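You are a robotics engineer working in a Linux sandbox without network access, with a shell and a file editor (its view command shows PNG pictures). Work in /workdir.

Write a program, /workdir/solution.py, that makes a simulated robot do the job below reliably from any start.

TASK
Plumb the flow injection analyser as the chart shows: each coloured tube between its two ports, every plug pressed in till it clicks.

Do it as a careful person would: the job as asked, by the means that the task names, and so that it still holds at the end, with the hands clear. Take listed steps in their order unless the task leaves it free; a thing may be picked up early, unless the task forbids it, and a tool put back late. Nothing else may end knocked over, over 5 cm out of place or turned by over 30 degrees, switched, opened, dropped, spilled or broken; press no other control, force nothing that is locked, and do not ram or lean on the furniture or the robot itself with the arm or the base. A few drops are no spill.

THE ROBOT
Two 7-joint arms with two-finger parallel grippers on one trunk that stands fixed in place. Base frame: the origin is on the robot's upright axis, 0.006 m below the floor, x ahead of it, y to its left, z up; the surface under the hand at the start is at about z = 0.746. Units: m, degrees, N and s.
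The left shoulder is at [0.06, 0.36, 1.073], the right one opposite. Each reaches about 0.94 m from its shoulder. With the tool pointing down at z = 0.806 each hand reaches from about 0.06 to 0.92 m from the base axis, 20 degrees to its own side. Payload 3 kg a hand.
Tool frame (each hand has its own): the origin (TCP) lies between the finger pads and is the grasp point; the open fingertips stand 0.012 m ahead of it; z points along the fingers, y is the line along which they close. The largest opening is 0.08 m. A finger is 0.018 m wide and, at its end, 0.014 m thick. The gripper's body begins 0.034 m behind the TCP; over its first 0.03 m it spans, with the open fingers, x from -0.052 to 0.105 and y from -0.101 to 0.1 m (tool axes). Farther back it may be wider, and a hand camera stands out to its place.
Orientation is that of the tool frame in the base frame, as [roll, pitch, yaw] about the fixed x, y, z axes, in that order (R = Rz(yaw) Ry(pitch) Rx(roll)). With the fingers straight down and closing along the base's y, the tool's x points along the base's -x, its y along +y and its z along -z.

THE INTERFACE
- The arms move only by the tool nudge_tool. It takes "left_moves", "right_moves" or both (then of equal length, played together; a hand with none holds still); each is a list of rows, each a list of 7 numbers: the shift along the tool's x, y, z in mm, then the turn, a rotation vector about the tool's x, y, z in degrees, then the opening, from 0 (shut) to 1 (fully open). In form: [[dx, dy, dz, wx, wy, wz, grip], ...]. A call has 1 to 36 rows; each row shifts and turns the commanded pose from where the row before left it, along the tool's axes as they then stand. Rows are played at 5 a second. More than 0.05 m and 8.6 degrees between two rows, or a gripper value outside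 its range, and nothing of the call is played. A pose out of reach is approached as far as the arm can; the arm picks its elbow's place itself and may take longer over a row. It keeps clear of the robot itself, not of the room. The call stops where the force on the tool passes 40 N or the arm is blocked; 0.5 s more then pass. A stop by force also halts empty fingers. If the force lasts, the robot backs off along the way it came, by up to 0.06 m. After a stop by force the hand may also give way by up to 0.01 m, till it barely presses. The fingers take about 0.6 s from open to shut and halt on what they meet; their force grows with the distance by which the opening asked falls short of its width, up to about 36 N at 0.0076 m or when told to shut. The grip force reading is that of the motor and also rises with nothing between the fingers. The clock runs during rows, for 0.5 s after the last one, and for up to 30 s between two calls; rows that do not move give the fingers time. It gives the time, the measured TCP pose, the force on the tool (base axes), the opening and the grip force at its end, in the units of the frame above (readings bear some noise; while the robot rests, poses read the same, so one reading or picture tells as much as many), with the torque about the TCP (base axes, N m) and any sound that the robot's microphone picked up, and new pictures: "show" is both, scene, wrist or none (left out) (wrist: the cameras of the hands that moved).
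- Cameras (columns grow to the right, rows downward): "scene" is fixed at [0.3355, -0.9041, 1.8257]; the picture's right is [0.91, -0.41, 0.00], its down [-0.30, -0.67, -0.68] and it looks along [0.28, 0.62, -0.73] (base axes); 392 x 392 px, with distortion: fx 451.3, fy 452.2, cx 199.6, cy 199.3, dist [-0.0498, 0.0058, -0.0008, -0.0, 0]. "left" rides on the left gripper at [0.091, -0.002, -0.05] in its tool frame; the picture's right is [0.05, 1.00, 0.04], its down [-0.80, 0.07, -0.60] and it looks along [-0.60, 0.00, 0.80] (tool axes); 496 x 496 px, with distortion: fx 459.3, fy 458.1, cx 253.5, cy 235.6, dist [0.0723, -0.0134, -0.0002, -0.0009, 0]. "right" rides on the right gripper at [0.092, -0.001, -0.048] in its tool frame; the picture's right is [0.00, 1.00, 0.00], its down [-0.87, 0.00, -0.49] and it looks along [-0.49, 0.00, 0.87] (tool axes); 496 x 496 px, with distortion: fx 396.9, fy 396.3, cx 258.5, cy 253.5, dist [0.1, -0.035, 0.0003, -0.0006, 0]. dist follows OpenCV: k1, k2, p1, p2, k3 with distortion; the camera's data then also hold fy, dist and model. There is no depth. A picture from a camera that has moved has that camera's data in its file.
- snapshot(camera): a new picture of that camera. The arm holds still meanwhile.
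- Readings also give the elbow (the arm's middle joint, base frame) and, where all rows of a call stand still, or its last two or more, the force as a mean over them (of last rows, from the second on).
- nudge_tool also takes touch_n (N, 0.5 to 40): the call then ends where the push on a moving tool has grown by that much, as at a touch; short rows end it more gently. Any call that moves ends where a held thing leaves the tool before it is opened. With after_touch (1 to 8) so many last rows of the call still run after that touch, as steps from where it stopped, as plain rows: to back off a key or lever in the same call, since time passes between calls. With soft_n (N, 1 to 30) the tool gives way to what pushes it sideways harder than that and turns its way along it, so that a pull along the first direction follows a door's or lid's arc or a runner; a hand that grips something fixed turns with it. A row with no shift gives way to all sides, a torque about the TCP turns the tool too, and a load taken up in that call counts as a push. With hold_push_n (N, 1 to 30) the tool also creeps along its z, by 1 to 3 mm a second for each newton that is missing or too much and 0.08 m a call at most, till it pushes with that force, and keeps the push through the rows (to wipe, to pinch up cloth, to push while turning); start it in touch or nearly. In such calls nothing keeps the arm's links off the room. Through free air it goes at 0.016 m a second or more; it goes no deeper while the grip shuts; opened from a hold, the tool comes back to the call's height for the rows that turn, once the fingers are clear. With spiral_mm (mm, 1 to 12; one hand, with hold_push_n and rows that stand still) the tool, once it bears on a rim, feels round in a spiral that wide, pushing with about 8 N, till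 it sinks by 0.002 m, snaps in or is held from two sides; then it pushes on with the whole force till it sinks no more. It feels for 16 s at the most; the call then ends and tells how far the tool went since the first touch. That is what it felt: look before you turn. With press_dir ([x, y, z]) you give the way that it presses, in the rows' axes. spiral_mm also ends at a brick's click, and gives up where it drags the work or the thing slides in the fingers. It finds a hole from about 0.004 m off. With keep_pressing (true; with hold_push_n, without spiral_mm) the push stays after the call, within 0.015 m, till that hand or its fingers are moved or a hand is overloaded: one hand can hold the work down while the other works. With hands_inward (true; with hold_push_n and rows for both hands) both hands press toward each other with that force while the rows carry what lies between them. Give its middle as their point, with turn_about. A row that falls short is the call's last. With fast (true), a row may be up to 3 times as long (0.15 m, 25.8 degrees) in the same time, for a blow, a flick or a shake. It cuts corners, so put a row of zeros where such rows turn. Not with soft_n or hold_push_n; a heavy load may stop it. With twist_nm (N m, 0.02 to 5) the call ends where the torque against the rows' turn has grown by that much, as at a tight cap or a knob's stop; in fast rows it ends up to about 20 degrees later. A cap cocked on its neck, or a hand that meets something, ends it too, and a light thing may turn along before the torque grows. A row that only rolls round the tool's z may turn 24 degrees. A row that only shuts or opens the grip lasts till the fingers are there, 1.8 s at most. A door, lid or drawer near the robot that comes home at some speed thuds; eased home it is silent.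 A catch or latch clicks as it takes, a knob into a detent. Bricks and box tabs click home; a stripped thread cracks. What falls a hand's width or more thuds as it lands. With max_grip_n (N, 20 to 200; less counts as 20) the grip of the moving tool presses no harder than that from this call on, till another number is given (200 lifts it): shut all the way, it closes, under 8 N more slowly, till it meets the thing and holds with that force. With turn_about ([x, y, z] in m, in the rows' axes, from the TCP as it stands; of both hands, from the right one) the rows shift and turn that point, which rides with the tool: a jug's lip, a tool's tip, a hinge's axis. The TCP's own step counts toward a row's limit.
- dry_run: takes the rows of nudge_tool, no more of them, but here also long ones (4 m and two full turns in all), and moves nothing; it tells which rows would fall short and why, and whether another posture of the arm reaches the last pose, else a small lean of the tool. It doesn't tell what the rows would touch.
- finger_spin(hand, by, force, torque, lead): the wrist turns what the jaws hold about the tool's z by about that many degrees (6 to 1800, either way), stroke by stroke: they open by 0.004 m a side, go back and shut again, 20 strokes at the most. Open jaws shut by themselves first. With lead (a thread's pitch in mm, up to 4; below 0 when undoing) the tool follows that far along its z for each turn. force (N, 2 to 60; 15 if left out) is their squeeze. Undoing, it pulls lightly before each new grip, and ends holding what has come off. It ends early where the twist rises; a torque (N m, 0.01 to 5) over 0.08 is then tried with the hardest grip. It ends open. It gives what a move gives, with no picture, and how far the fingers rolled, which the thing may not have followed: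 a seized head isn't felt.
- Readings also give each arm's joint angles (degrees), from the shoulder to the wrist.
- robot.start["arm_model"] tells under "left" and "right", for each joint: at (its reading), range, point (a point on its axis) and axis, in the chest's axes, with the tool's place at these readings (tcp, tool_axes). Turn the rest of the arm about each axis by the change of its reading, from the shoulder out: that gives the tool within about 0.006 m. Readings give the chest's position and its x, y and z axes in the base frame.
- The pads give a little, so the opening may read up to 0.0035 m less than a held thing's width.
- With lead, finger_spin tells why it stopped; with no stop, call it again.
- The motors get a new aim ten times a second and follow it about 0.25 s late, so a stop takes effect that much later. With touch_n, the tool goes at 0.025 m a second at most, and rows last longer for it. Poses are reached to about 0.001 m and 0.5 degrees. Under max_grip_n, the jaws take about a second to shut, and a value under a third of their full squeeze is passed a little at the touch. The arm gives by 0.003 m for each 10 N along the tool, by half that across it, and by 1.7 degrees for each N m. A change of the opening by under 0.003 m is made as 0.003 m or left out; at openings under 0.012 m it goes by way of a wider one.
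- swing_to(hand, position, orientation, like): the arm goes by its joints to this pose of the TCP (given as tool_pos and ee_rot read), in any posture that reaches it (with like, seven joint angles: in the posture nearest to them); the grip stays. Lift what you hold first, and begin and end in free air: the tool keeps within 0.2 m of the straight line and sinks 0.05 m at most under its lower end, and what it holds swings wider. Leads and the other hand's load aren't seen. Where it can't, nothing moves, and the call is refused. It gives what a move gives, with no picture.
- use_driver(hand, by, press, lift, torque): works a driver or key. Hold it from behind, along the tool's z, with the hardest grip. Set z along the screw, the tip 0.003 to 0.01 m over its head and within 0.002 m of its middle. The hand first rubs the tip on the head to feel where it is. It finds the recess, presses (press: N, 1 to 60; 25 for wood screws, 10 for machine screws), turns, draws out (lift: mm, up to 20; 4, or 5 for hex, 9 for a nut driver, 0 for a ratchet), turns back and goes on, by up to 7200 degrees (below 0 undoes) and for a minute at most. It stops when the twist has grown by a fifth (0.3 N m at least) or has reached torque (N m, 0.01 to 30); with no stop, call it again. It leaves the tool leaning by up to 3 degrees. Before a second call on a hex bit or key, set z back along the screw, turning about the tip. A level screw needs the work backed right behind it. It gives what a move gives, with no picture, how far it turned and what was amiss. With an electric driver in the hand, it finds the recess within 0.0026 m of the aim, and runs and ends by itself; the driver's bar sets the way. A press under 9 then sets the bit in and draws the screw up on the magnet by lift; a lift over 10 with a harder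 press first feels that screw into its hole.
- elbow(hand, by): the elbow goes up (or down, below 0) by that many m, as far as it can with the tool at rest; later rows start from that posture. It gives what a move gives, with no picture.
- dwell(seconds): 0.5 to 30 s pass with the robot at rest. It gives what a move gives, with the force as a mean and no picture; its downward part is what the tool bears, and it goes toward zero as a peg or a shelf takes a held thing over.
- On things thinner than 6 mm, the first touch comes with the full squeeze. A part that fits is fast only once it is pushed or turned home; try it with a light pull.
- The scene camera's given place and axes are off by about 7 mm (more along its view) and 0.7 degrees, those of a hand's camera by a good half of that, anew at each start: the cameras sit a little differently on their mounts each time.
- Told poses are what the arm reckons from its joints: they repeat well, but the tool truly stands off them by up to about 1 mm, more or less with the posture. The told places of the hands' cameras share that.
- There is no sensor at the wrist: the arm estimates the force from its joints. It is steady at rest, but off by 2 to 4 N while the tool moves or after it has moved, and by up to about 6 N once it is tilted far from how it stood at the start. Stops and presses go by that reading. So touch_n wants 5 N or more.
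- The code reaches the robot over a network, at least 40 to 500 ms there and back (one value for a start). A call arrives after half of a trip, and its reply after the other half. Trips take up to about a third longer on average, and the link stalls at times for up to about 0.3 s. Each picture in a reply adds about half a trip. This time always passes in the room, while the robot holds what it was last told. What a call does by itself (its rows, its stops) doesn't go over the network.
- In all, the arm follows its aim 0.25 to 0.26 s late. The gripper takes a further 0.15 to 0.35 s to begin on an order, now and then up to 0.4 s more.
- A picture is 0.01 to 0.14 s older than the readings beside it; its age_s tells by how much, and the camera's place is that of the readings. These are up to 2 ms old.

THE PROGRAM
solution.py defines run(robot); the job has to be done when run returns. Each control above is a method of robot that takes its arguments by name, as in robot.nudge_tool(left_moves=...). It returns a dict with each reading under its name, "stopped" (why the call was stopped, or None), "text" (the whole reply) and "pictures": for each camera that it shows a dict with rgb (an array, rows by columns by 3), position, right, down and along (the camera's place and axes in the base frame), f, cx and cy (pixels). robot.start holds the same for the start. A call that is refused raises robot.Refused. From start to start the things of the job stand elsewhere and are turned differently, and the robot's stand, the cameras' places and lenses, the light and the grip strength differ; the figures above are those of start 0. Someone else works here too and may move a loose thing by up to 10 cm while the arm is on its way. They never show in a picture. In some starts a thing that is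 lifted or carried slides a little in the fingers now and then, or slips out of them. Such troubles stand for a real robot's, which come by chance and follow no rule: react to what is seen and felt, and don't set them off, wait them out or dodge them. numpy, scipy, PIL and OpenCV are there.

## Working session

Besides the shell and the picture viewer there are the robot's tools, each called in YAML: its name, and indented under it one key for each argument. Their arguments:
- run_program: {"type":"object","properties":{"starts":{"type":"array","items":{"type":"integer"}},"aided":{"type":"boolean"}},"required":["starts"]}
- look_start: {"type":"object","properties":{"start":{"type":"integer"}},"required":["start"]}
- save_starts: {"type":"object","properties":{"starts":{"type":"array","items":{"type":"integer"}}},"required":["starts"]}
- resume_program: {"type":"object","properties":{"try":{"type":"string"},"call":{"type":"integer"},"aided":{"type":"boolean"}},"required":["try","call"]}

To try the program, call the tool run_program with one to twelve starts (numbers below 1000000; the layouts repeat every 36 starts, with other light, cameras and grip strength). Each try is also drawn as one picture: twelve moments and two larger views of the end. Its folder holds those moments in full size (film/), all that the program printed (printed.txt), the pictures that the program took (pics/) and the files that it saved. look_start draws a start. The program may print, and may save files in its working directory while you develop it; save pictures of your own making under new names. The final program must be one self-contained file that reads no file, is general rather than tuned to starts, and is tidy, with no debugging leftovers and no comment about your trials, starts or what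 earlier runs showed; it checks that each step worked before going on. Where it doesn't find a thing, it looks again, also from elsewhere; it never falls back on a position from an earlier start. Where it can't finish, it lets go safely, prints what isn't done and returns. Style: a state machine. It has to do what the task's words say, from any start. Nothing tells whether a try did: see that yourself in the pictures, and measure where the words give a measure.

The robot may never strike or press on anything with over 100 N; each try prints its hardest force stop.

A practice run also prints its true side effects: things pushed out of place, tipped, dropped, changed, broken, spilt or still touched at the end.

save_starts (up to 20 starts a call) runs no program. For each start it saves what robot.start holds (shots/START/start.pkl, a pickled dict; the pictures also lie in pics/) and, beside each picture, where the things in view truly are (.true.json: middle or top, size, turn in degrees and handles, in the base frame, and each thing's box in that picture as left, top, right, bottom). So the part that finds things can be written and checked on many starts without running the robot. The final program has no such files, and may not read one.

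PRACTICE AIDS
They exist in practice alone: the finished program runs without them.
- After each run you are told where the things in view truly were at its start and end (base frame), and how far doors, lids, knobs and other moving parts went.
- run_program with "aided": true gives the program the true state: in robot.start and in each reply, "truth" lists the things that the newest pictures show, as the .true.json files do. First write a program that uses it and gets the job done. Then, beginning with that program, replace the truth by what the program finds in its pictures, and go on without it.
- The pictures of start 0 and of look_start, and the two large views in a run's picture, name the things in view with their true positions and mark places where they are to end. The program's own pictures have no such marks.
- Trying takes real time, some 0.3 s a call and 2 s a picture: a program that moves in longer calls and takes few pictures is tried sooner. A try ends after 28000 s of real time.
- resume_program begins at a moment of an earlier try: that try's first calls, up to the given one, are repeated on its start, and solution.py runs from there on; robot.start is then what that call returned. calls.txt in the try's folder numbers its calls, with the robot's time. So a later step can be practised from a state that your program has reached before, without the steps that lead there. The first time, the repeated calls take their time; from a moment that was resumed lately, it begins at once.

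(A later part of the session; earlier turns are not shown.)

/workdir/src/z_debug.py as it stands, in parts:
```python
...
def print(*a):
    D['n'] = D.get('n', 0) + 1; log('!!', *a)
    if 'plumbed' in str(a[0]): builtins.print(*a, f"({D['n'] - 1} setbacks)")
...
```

View /workdir/v/e0.png

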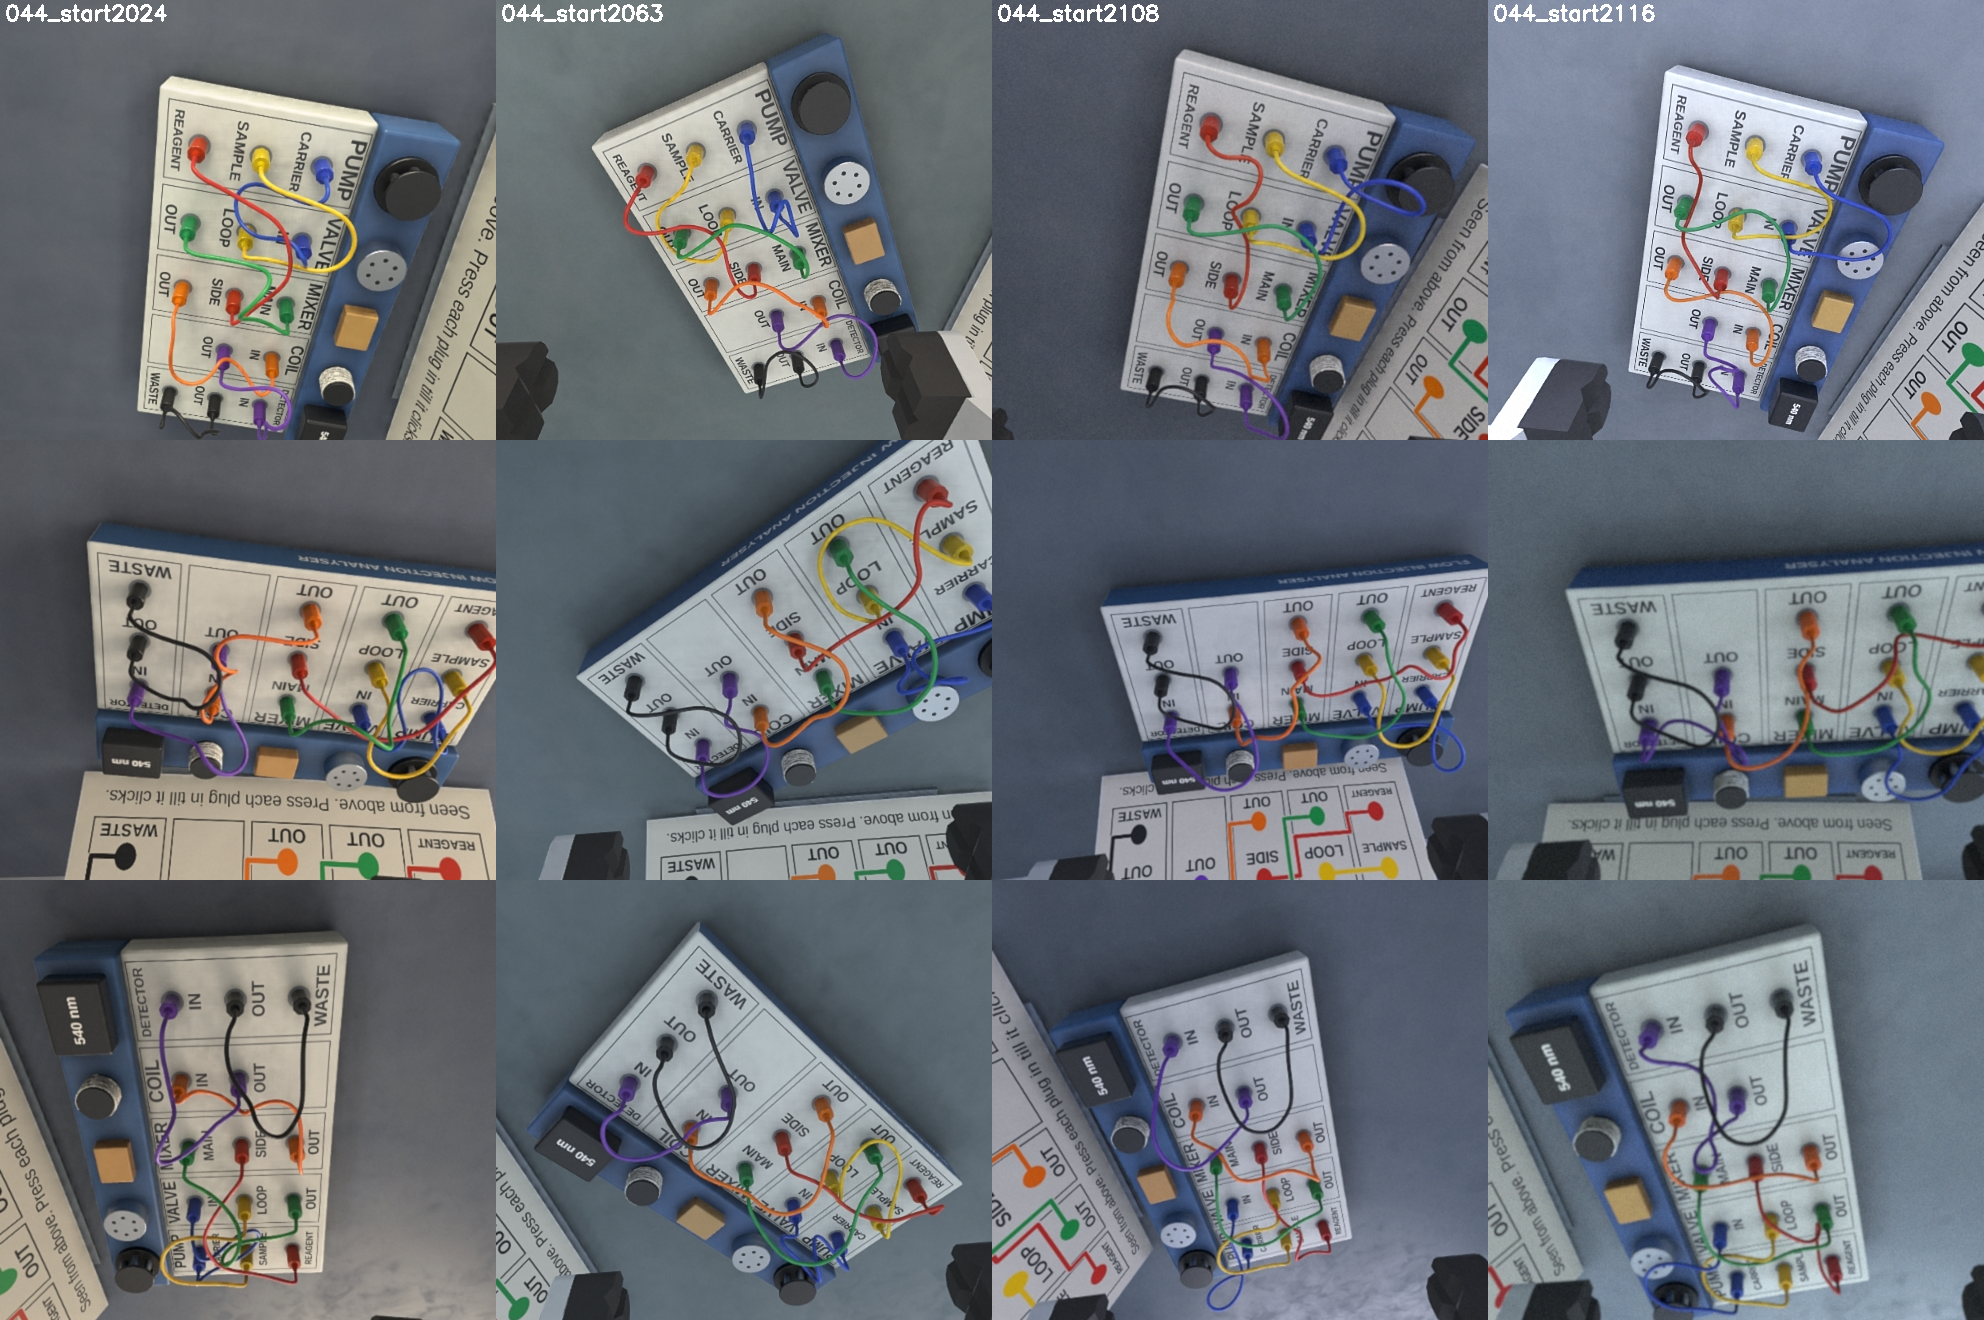

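View /workdir/v/e1.png

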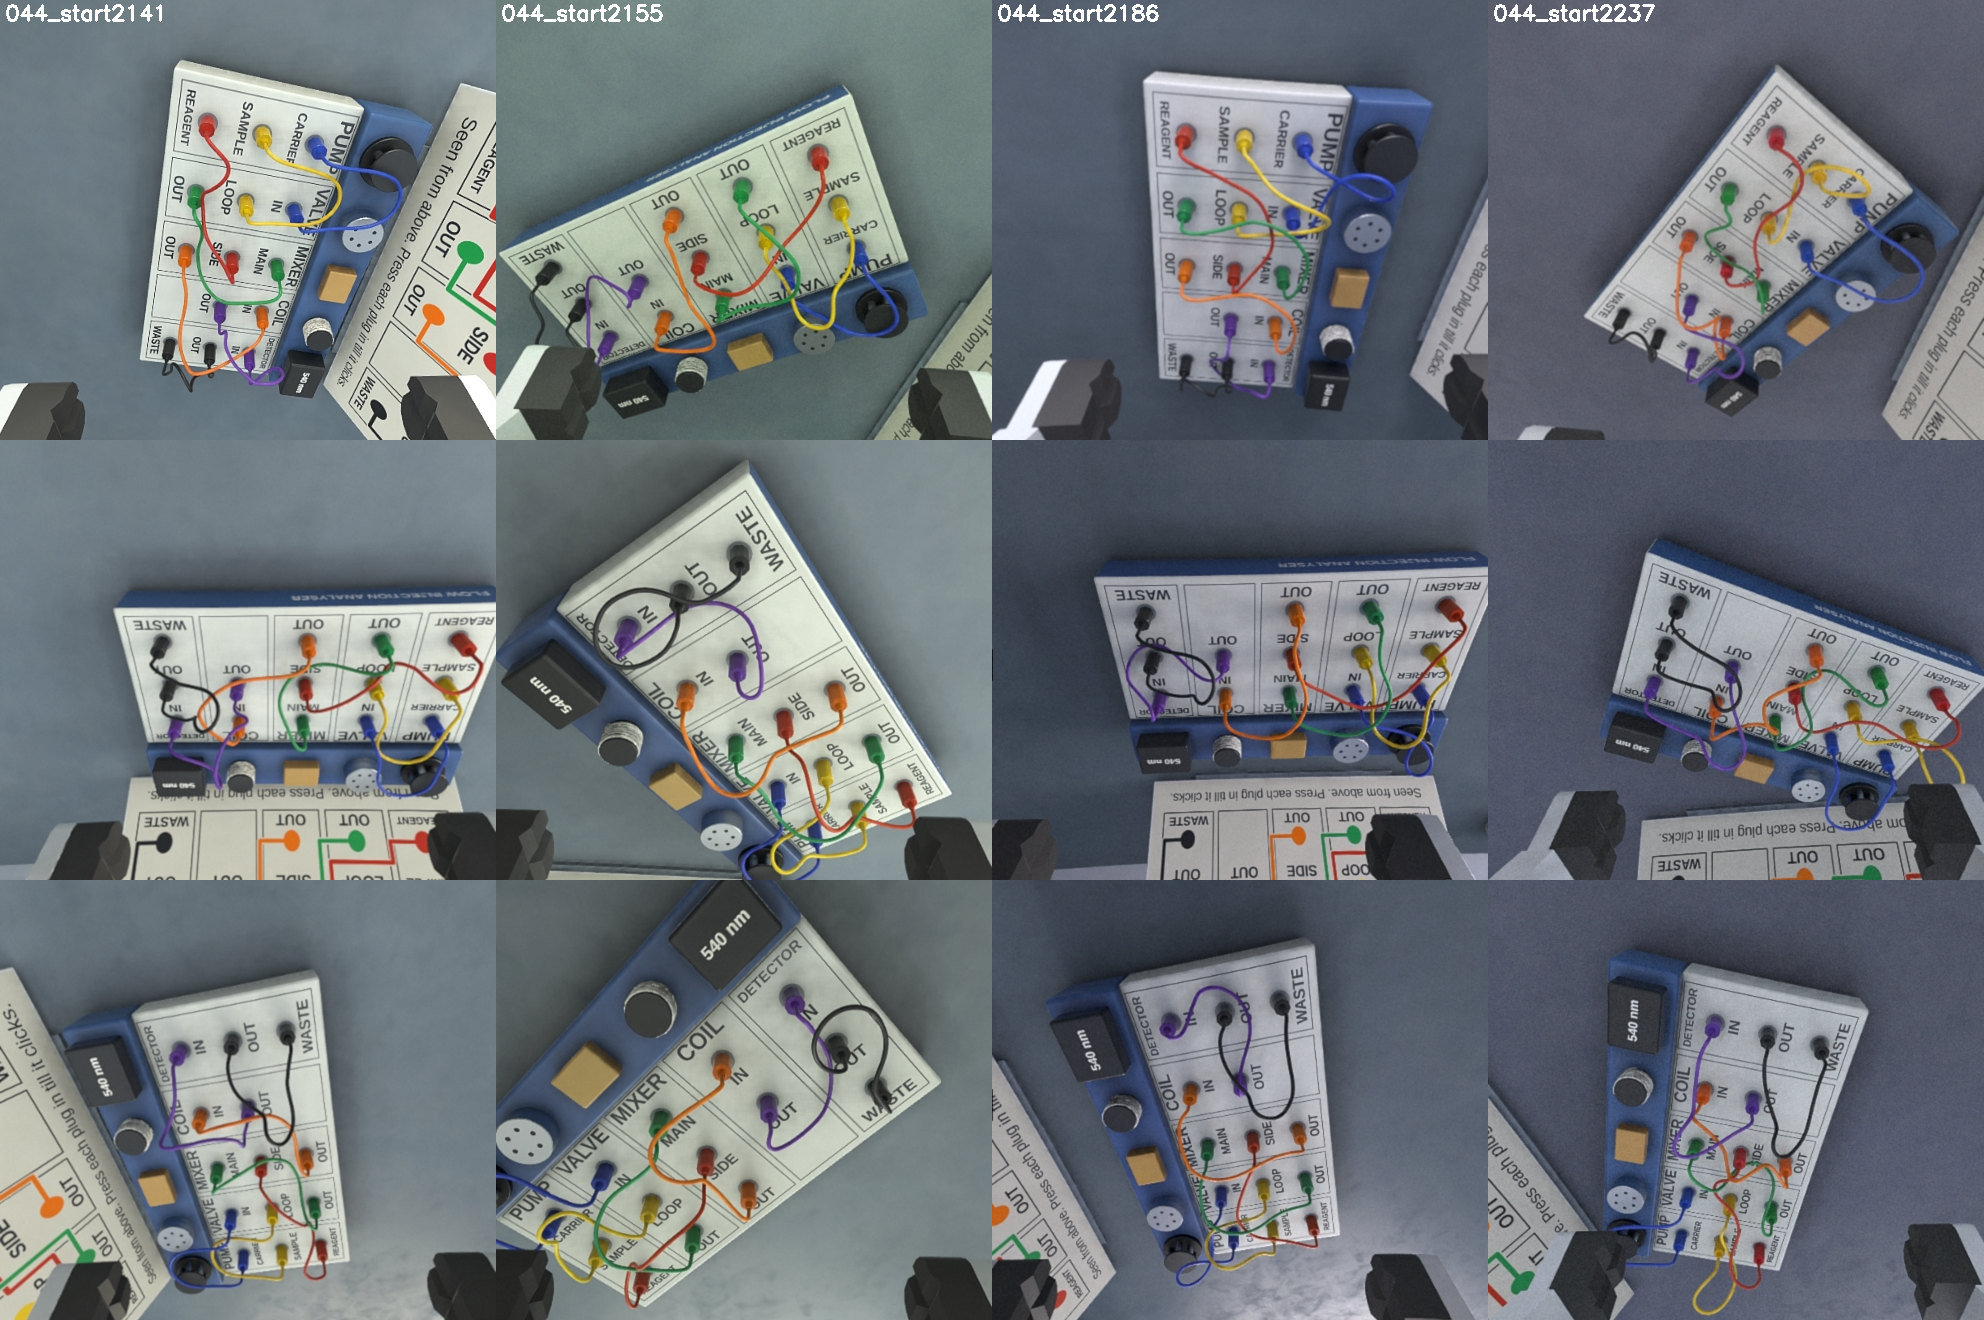

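View /workdir/v/e2.png

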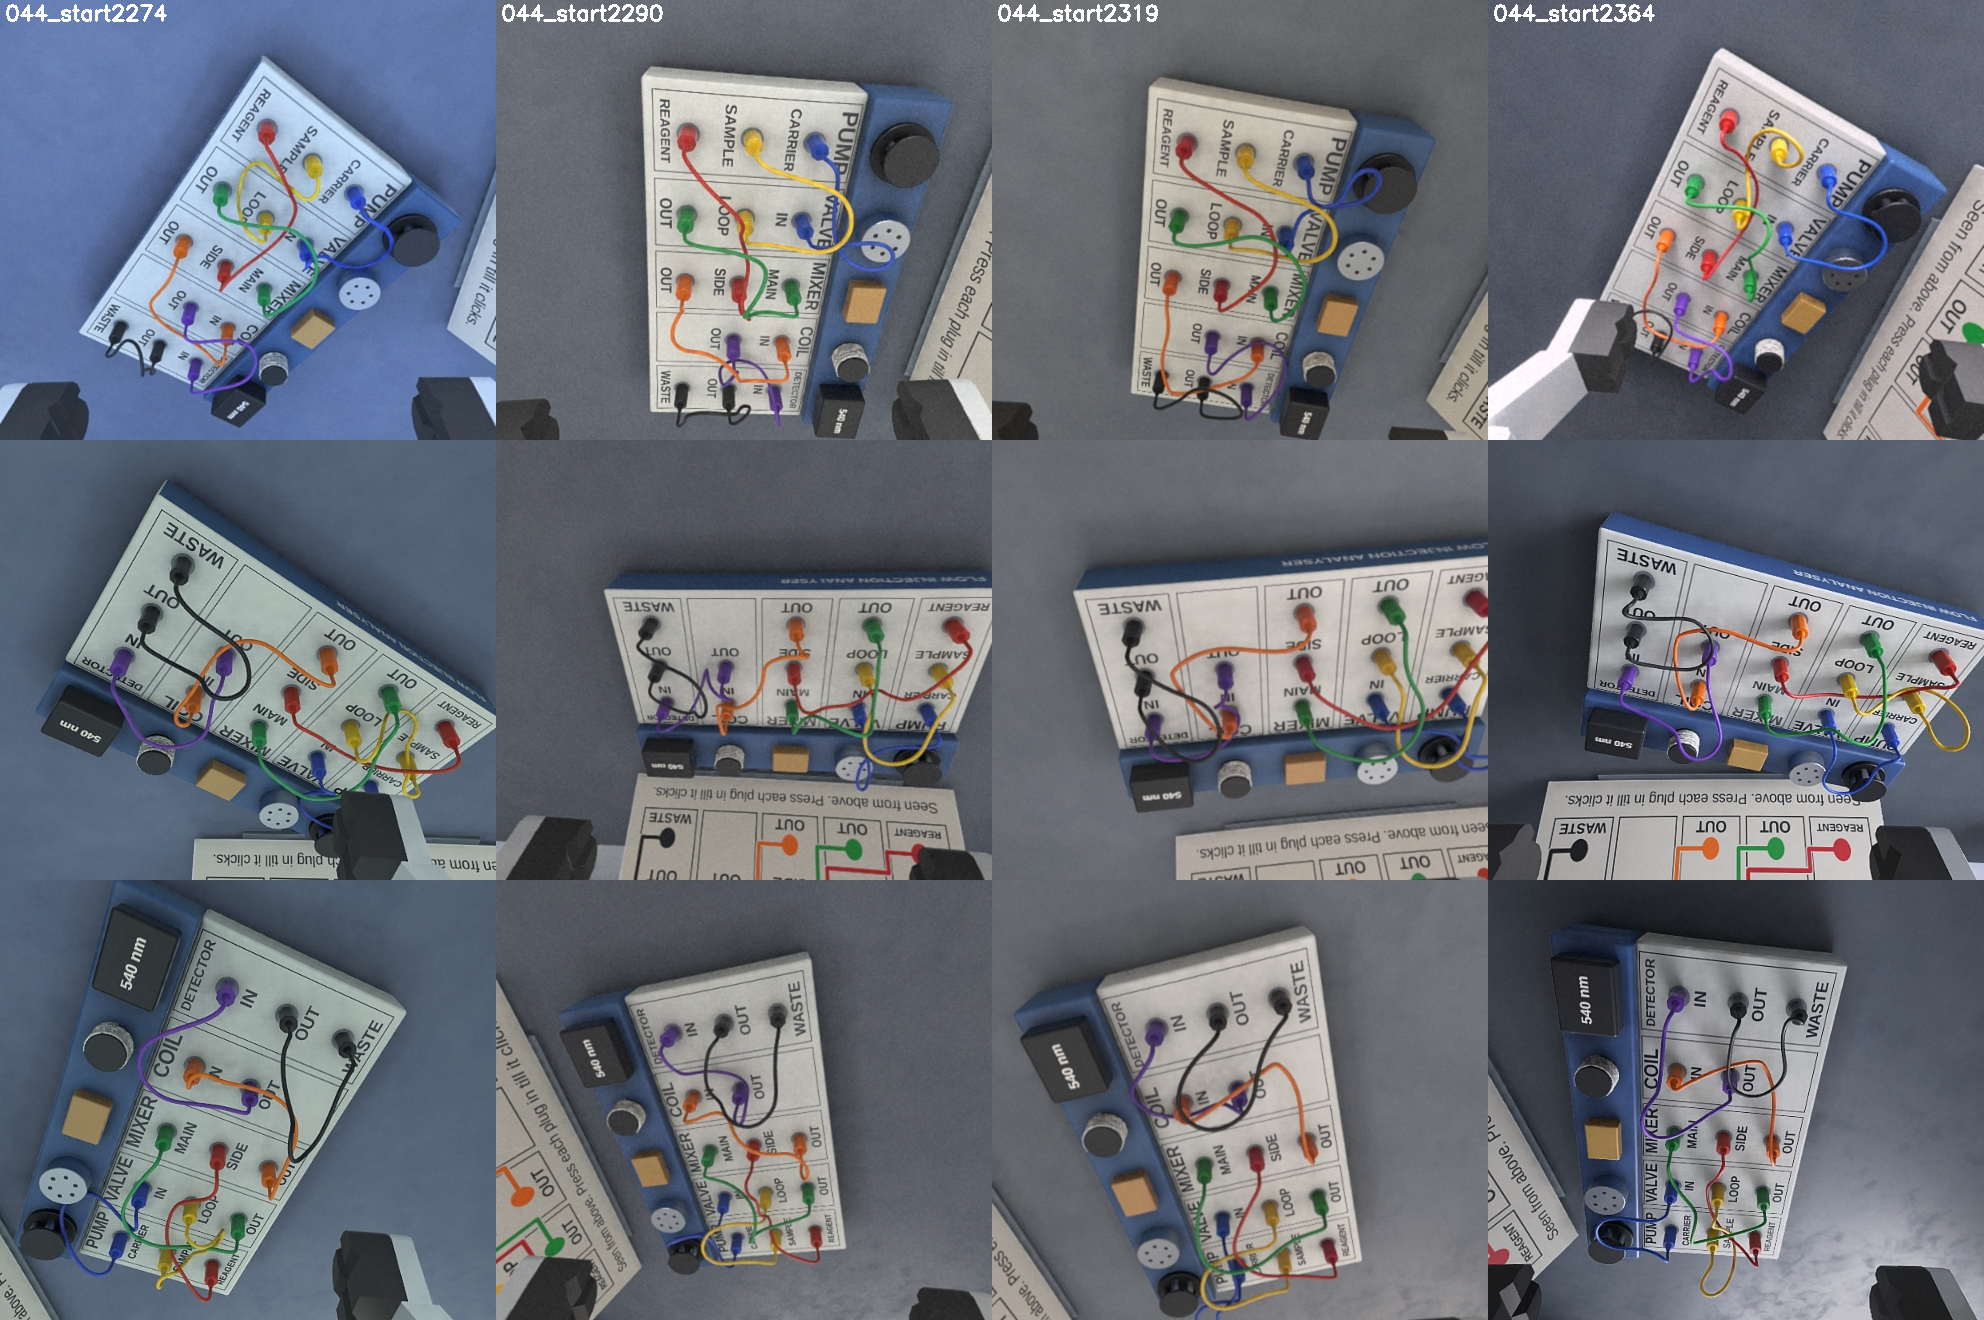

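```bash
cd /workdir && ls runs/044_start2319 | head; for r in runs/044_start*; do echo "$r clicks=$(grep -c -i click $r/calls.txt) calls=$(wc -l < $r/calls.txt) last=$(tail -1 $r/printed.txt)"; done; echo; cat runs/044_start2319/printed.txt; sed -n 1,5p runs/044_start2319/calls.txt | cut -c1-300; grep -n -i "click" solution.py
```

```text
calls.txt
film
film.png
pics
printed.txt
solution.py
runs/044_start2024 clicks=0 calls=884 last=all tubes are plumbed
runs/044_start2063 clicks=0 calls=990 last=all tubes are plumbed
runs/044_start2108 clicks=0 calls=951 last=all tubes are plumbed
runs/044_start2116 clicks=0 calls=961 last=all tubes are plumbed
runs/044_start2141 clicks=0 calls=893 last=all tubes are plumbed
runs/044_start2155 clicks=0 calls=1039 last=all tubes are plumbed
runs/044_start2186 clicks=0 calls=925 last=all tubes are plumbed
runs/044_start2237 clicks=0 calls=914 last=all tubes are plumbed
runs/044_start2274 clicks=0 calls=1032 last=all tubes are plumbed
runs/044_start2290 clicks=0 calls=960 last=all tubes are plumbed
runs/044_start2319 clicks=0 calls=1146 last=all tubes are plumbed
runs/044_start2364 clicks=0 calls=1066 last=all tubes are plumbed

green, draw_back: the plug doesn't go in
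green, draw_back: the plug doesn't go in
green, draw_back: the plug doesn't go in
green, draw_back: the plug doesn't go in
all tubes are plumbed
1 2.6 s nudge_tool
2 2.8 s snapshot
3 2.9 s snapshot
4 6.5 s nudge_tool
5 7.6 s swing_to
1008:        self.clicks, self.popped = 0, False
1019:        self.clicks += any("snap" in line or "click" in line for line in sounds)
2102:        """Presses down till the plug has clicked and sinks no more, or gives up if it stands on the rim or a tube."""
2104:        clicks, past_catch = rig.clicks, False
2114:            past_catch = rig.clicks > clicks or push > CATCH_PUSH and depth > DEEP and gain > 0.0014
2121:        return self.release if rig.clicks > clicks else self.draw_back
2124:        """No click came: the plug is lifted off for another try. If it was well in, a tube lies under it."""
```

```bash
cd /workdir && sed -n 1,40p solution.py; grep -n -i -E "trial|start [0-9]|earlier run|practice|seed" solution.py; python -m pyflakes solution.py 2>&1 | head; python -c "import ast;ast.parse(open('solution.py').read());print('parses')"
```

```text
"""Plumbs the flow injection analyser as its chart shows.

The plugs lie flat and the ports face up, so the two hands work together. The
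helper takes a plug by its front and offers it; the fitter takes it from behind,
in line with its fingers, and presses it home. A state machine (class Job) picks
each step from what the hands hold and from what is seated, so that a slip or a
miss only leads back to an earlier state.

Lengths are in metres and angles in degrees.
"""
import contextlib
import functools
import itertools
from collections import Counter, namedtuple

import cv2
import numpy as np
from scipy import ndimage
from scipy.optimize import least_squares, linear_sum_assignment
from scipy.spatial import cKDTree
from scipy.spatial.distance import cdist
from scipy.spatial.transform import Rotation

# ---------------------------------------------------------------- geometry

EX, EY, UP = np.eye(3)
HANDS = ("left", "right")
SIDE = {"left": 1.0, "right": -1.0}
OTHER = {"left": "right", "right": "left"}


def unit(v):
    v = np.asarray(v, float)
    return v / np.maximum(np.linalg.norm(v, axis=-1, keepdims=True), 1e-12)


def norm(v):
    return np.linalg.norm(v, axis=-1)


615:def fit_plug(witnesses, guess, spread, seeds=1):
655:    if seeds > 1:
656:        u = rng.normal(size=(1500 * seeds, 6)) * [1, 1, 1, 0.6, 0.6, 0]
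658:        while len(starts) < seeds and len(u):
python3.13: No module named pyflakes
parses
```

```bash
cd /workdir && for r in runs/044_start*; do cmp -s solution.py $r/solution.py && echo -n "same " || echo -n "DIFFERENT "; done; echo; sed -n 2098,2150p solution.py
```

```text
same same same same same same same same same same same same 
        stroke(0.0, 0.005)
        return self.line_up

    def press(self):
        """Presses down till the plug has clicked and sinks no more, or gives up if it stands on the rim or a tube."""
        rig, hand = self.rig, self.plan.fitter
        clicks, past_catch = rig.clicks, False
        start = aim = rig.pose(hand).p
        inward, depths = unit((rig.chains[hand].points[0] - start) * [1, 1, 0]), [self.tip_to_port()[2]] * 2
        for _ in range(20):
            depth, push = self.tip_to_port()[2], rig.force(hand)[2]
            gain, sinking = depth - depths[-1], depth > max(0.0012 - 0.0015 * self.misses, depths[-2] + 0.00025)
            most = FULL_PUSH if sinking else LIGHT_PUSH
            if push > most or past_catch and gain < 0.0009 or self.fingers_near_panel():
                break
            depths.append(depth)
            past_catch = rig.clicks > clicks or push > CATCH_PUSH and depth > DEEP and gain > 0.0014
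            give = rig.pose(hand).p[2] - aim[2]
            step = 0.001 if give < 0.001 else 0.0025
            ahead = start + inward * OUTWARD_GIVE * (give + 0.5 * step) * (give >= 0.001)
            ahead[2] = aim[2] - step
            aim = rig.pose(hand).p if rig.shift(hand, ahead - aim, 0.0013) else ahead
        rig.shift(hand, np.append(start[:2], rig.pose(hand).p[2]) - aim, 0.003)
        return self.release if rig.clicks > clicks else self.draw_back

    def draw_back(self):
        """No click came: the plug is lifted off for another try. If it was well in, a tube lies under it."""
        rig, hand = self.rig, self.plan.fitter
        slid = self.fingers_near_panel()
        self.blocked = bool(self.tip_to_port()[2] > DEEP and not slid)
        self.misses = 0 if slid else (self.misses + 1) % TRIES_A_PORT
        rig.shift(hand, 0.025 * UP, 0.003)
        if slid:
            raise BadGrip("the plug has slid up in the fingers")
        if not self.misses:
            raise Setback("the plug doesn't go in")
        rig.move(hand, self.over_port(HOVER))
        return self.line_up

    def release(self):
        rig, hand = self.rig, self.plan.fitter
        self.seated.append(self.seat.port)
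        self.misses, self.strokes = 0, []
        self.let_go(hand, AJAR)
        rig.shift(hand, 0.024 * UP, SLOW)
        rig.jaws(hand, 0.04)
        return self.rise

    def rise(self):
        """The fitter goes up gently. If a tube holds it, it sinks, narrows its jaws and steps aside.

        The tube in hand may hang over the fitter's cable box from either side, so the helper then swings its end
        past that box and away from it in turn.
```

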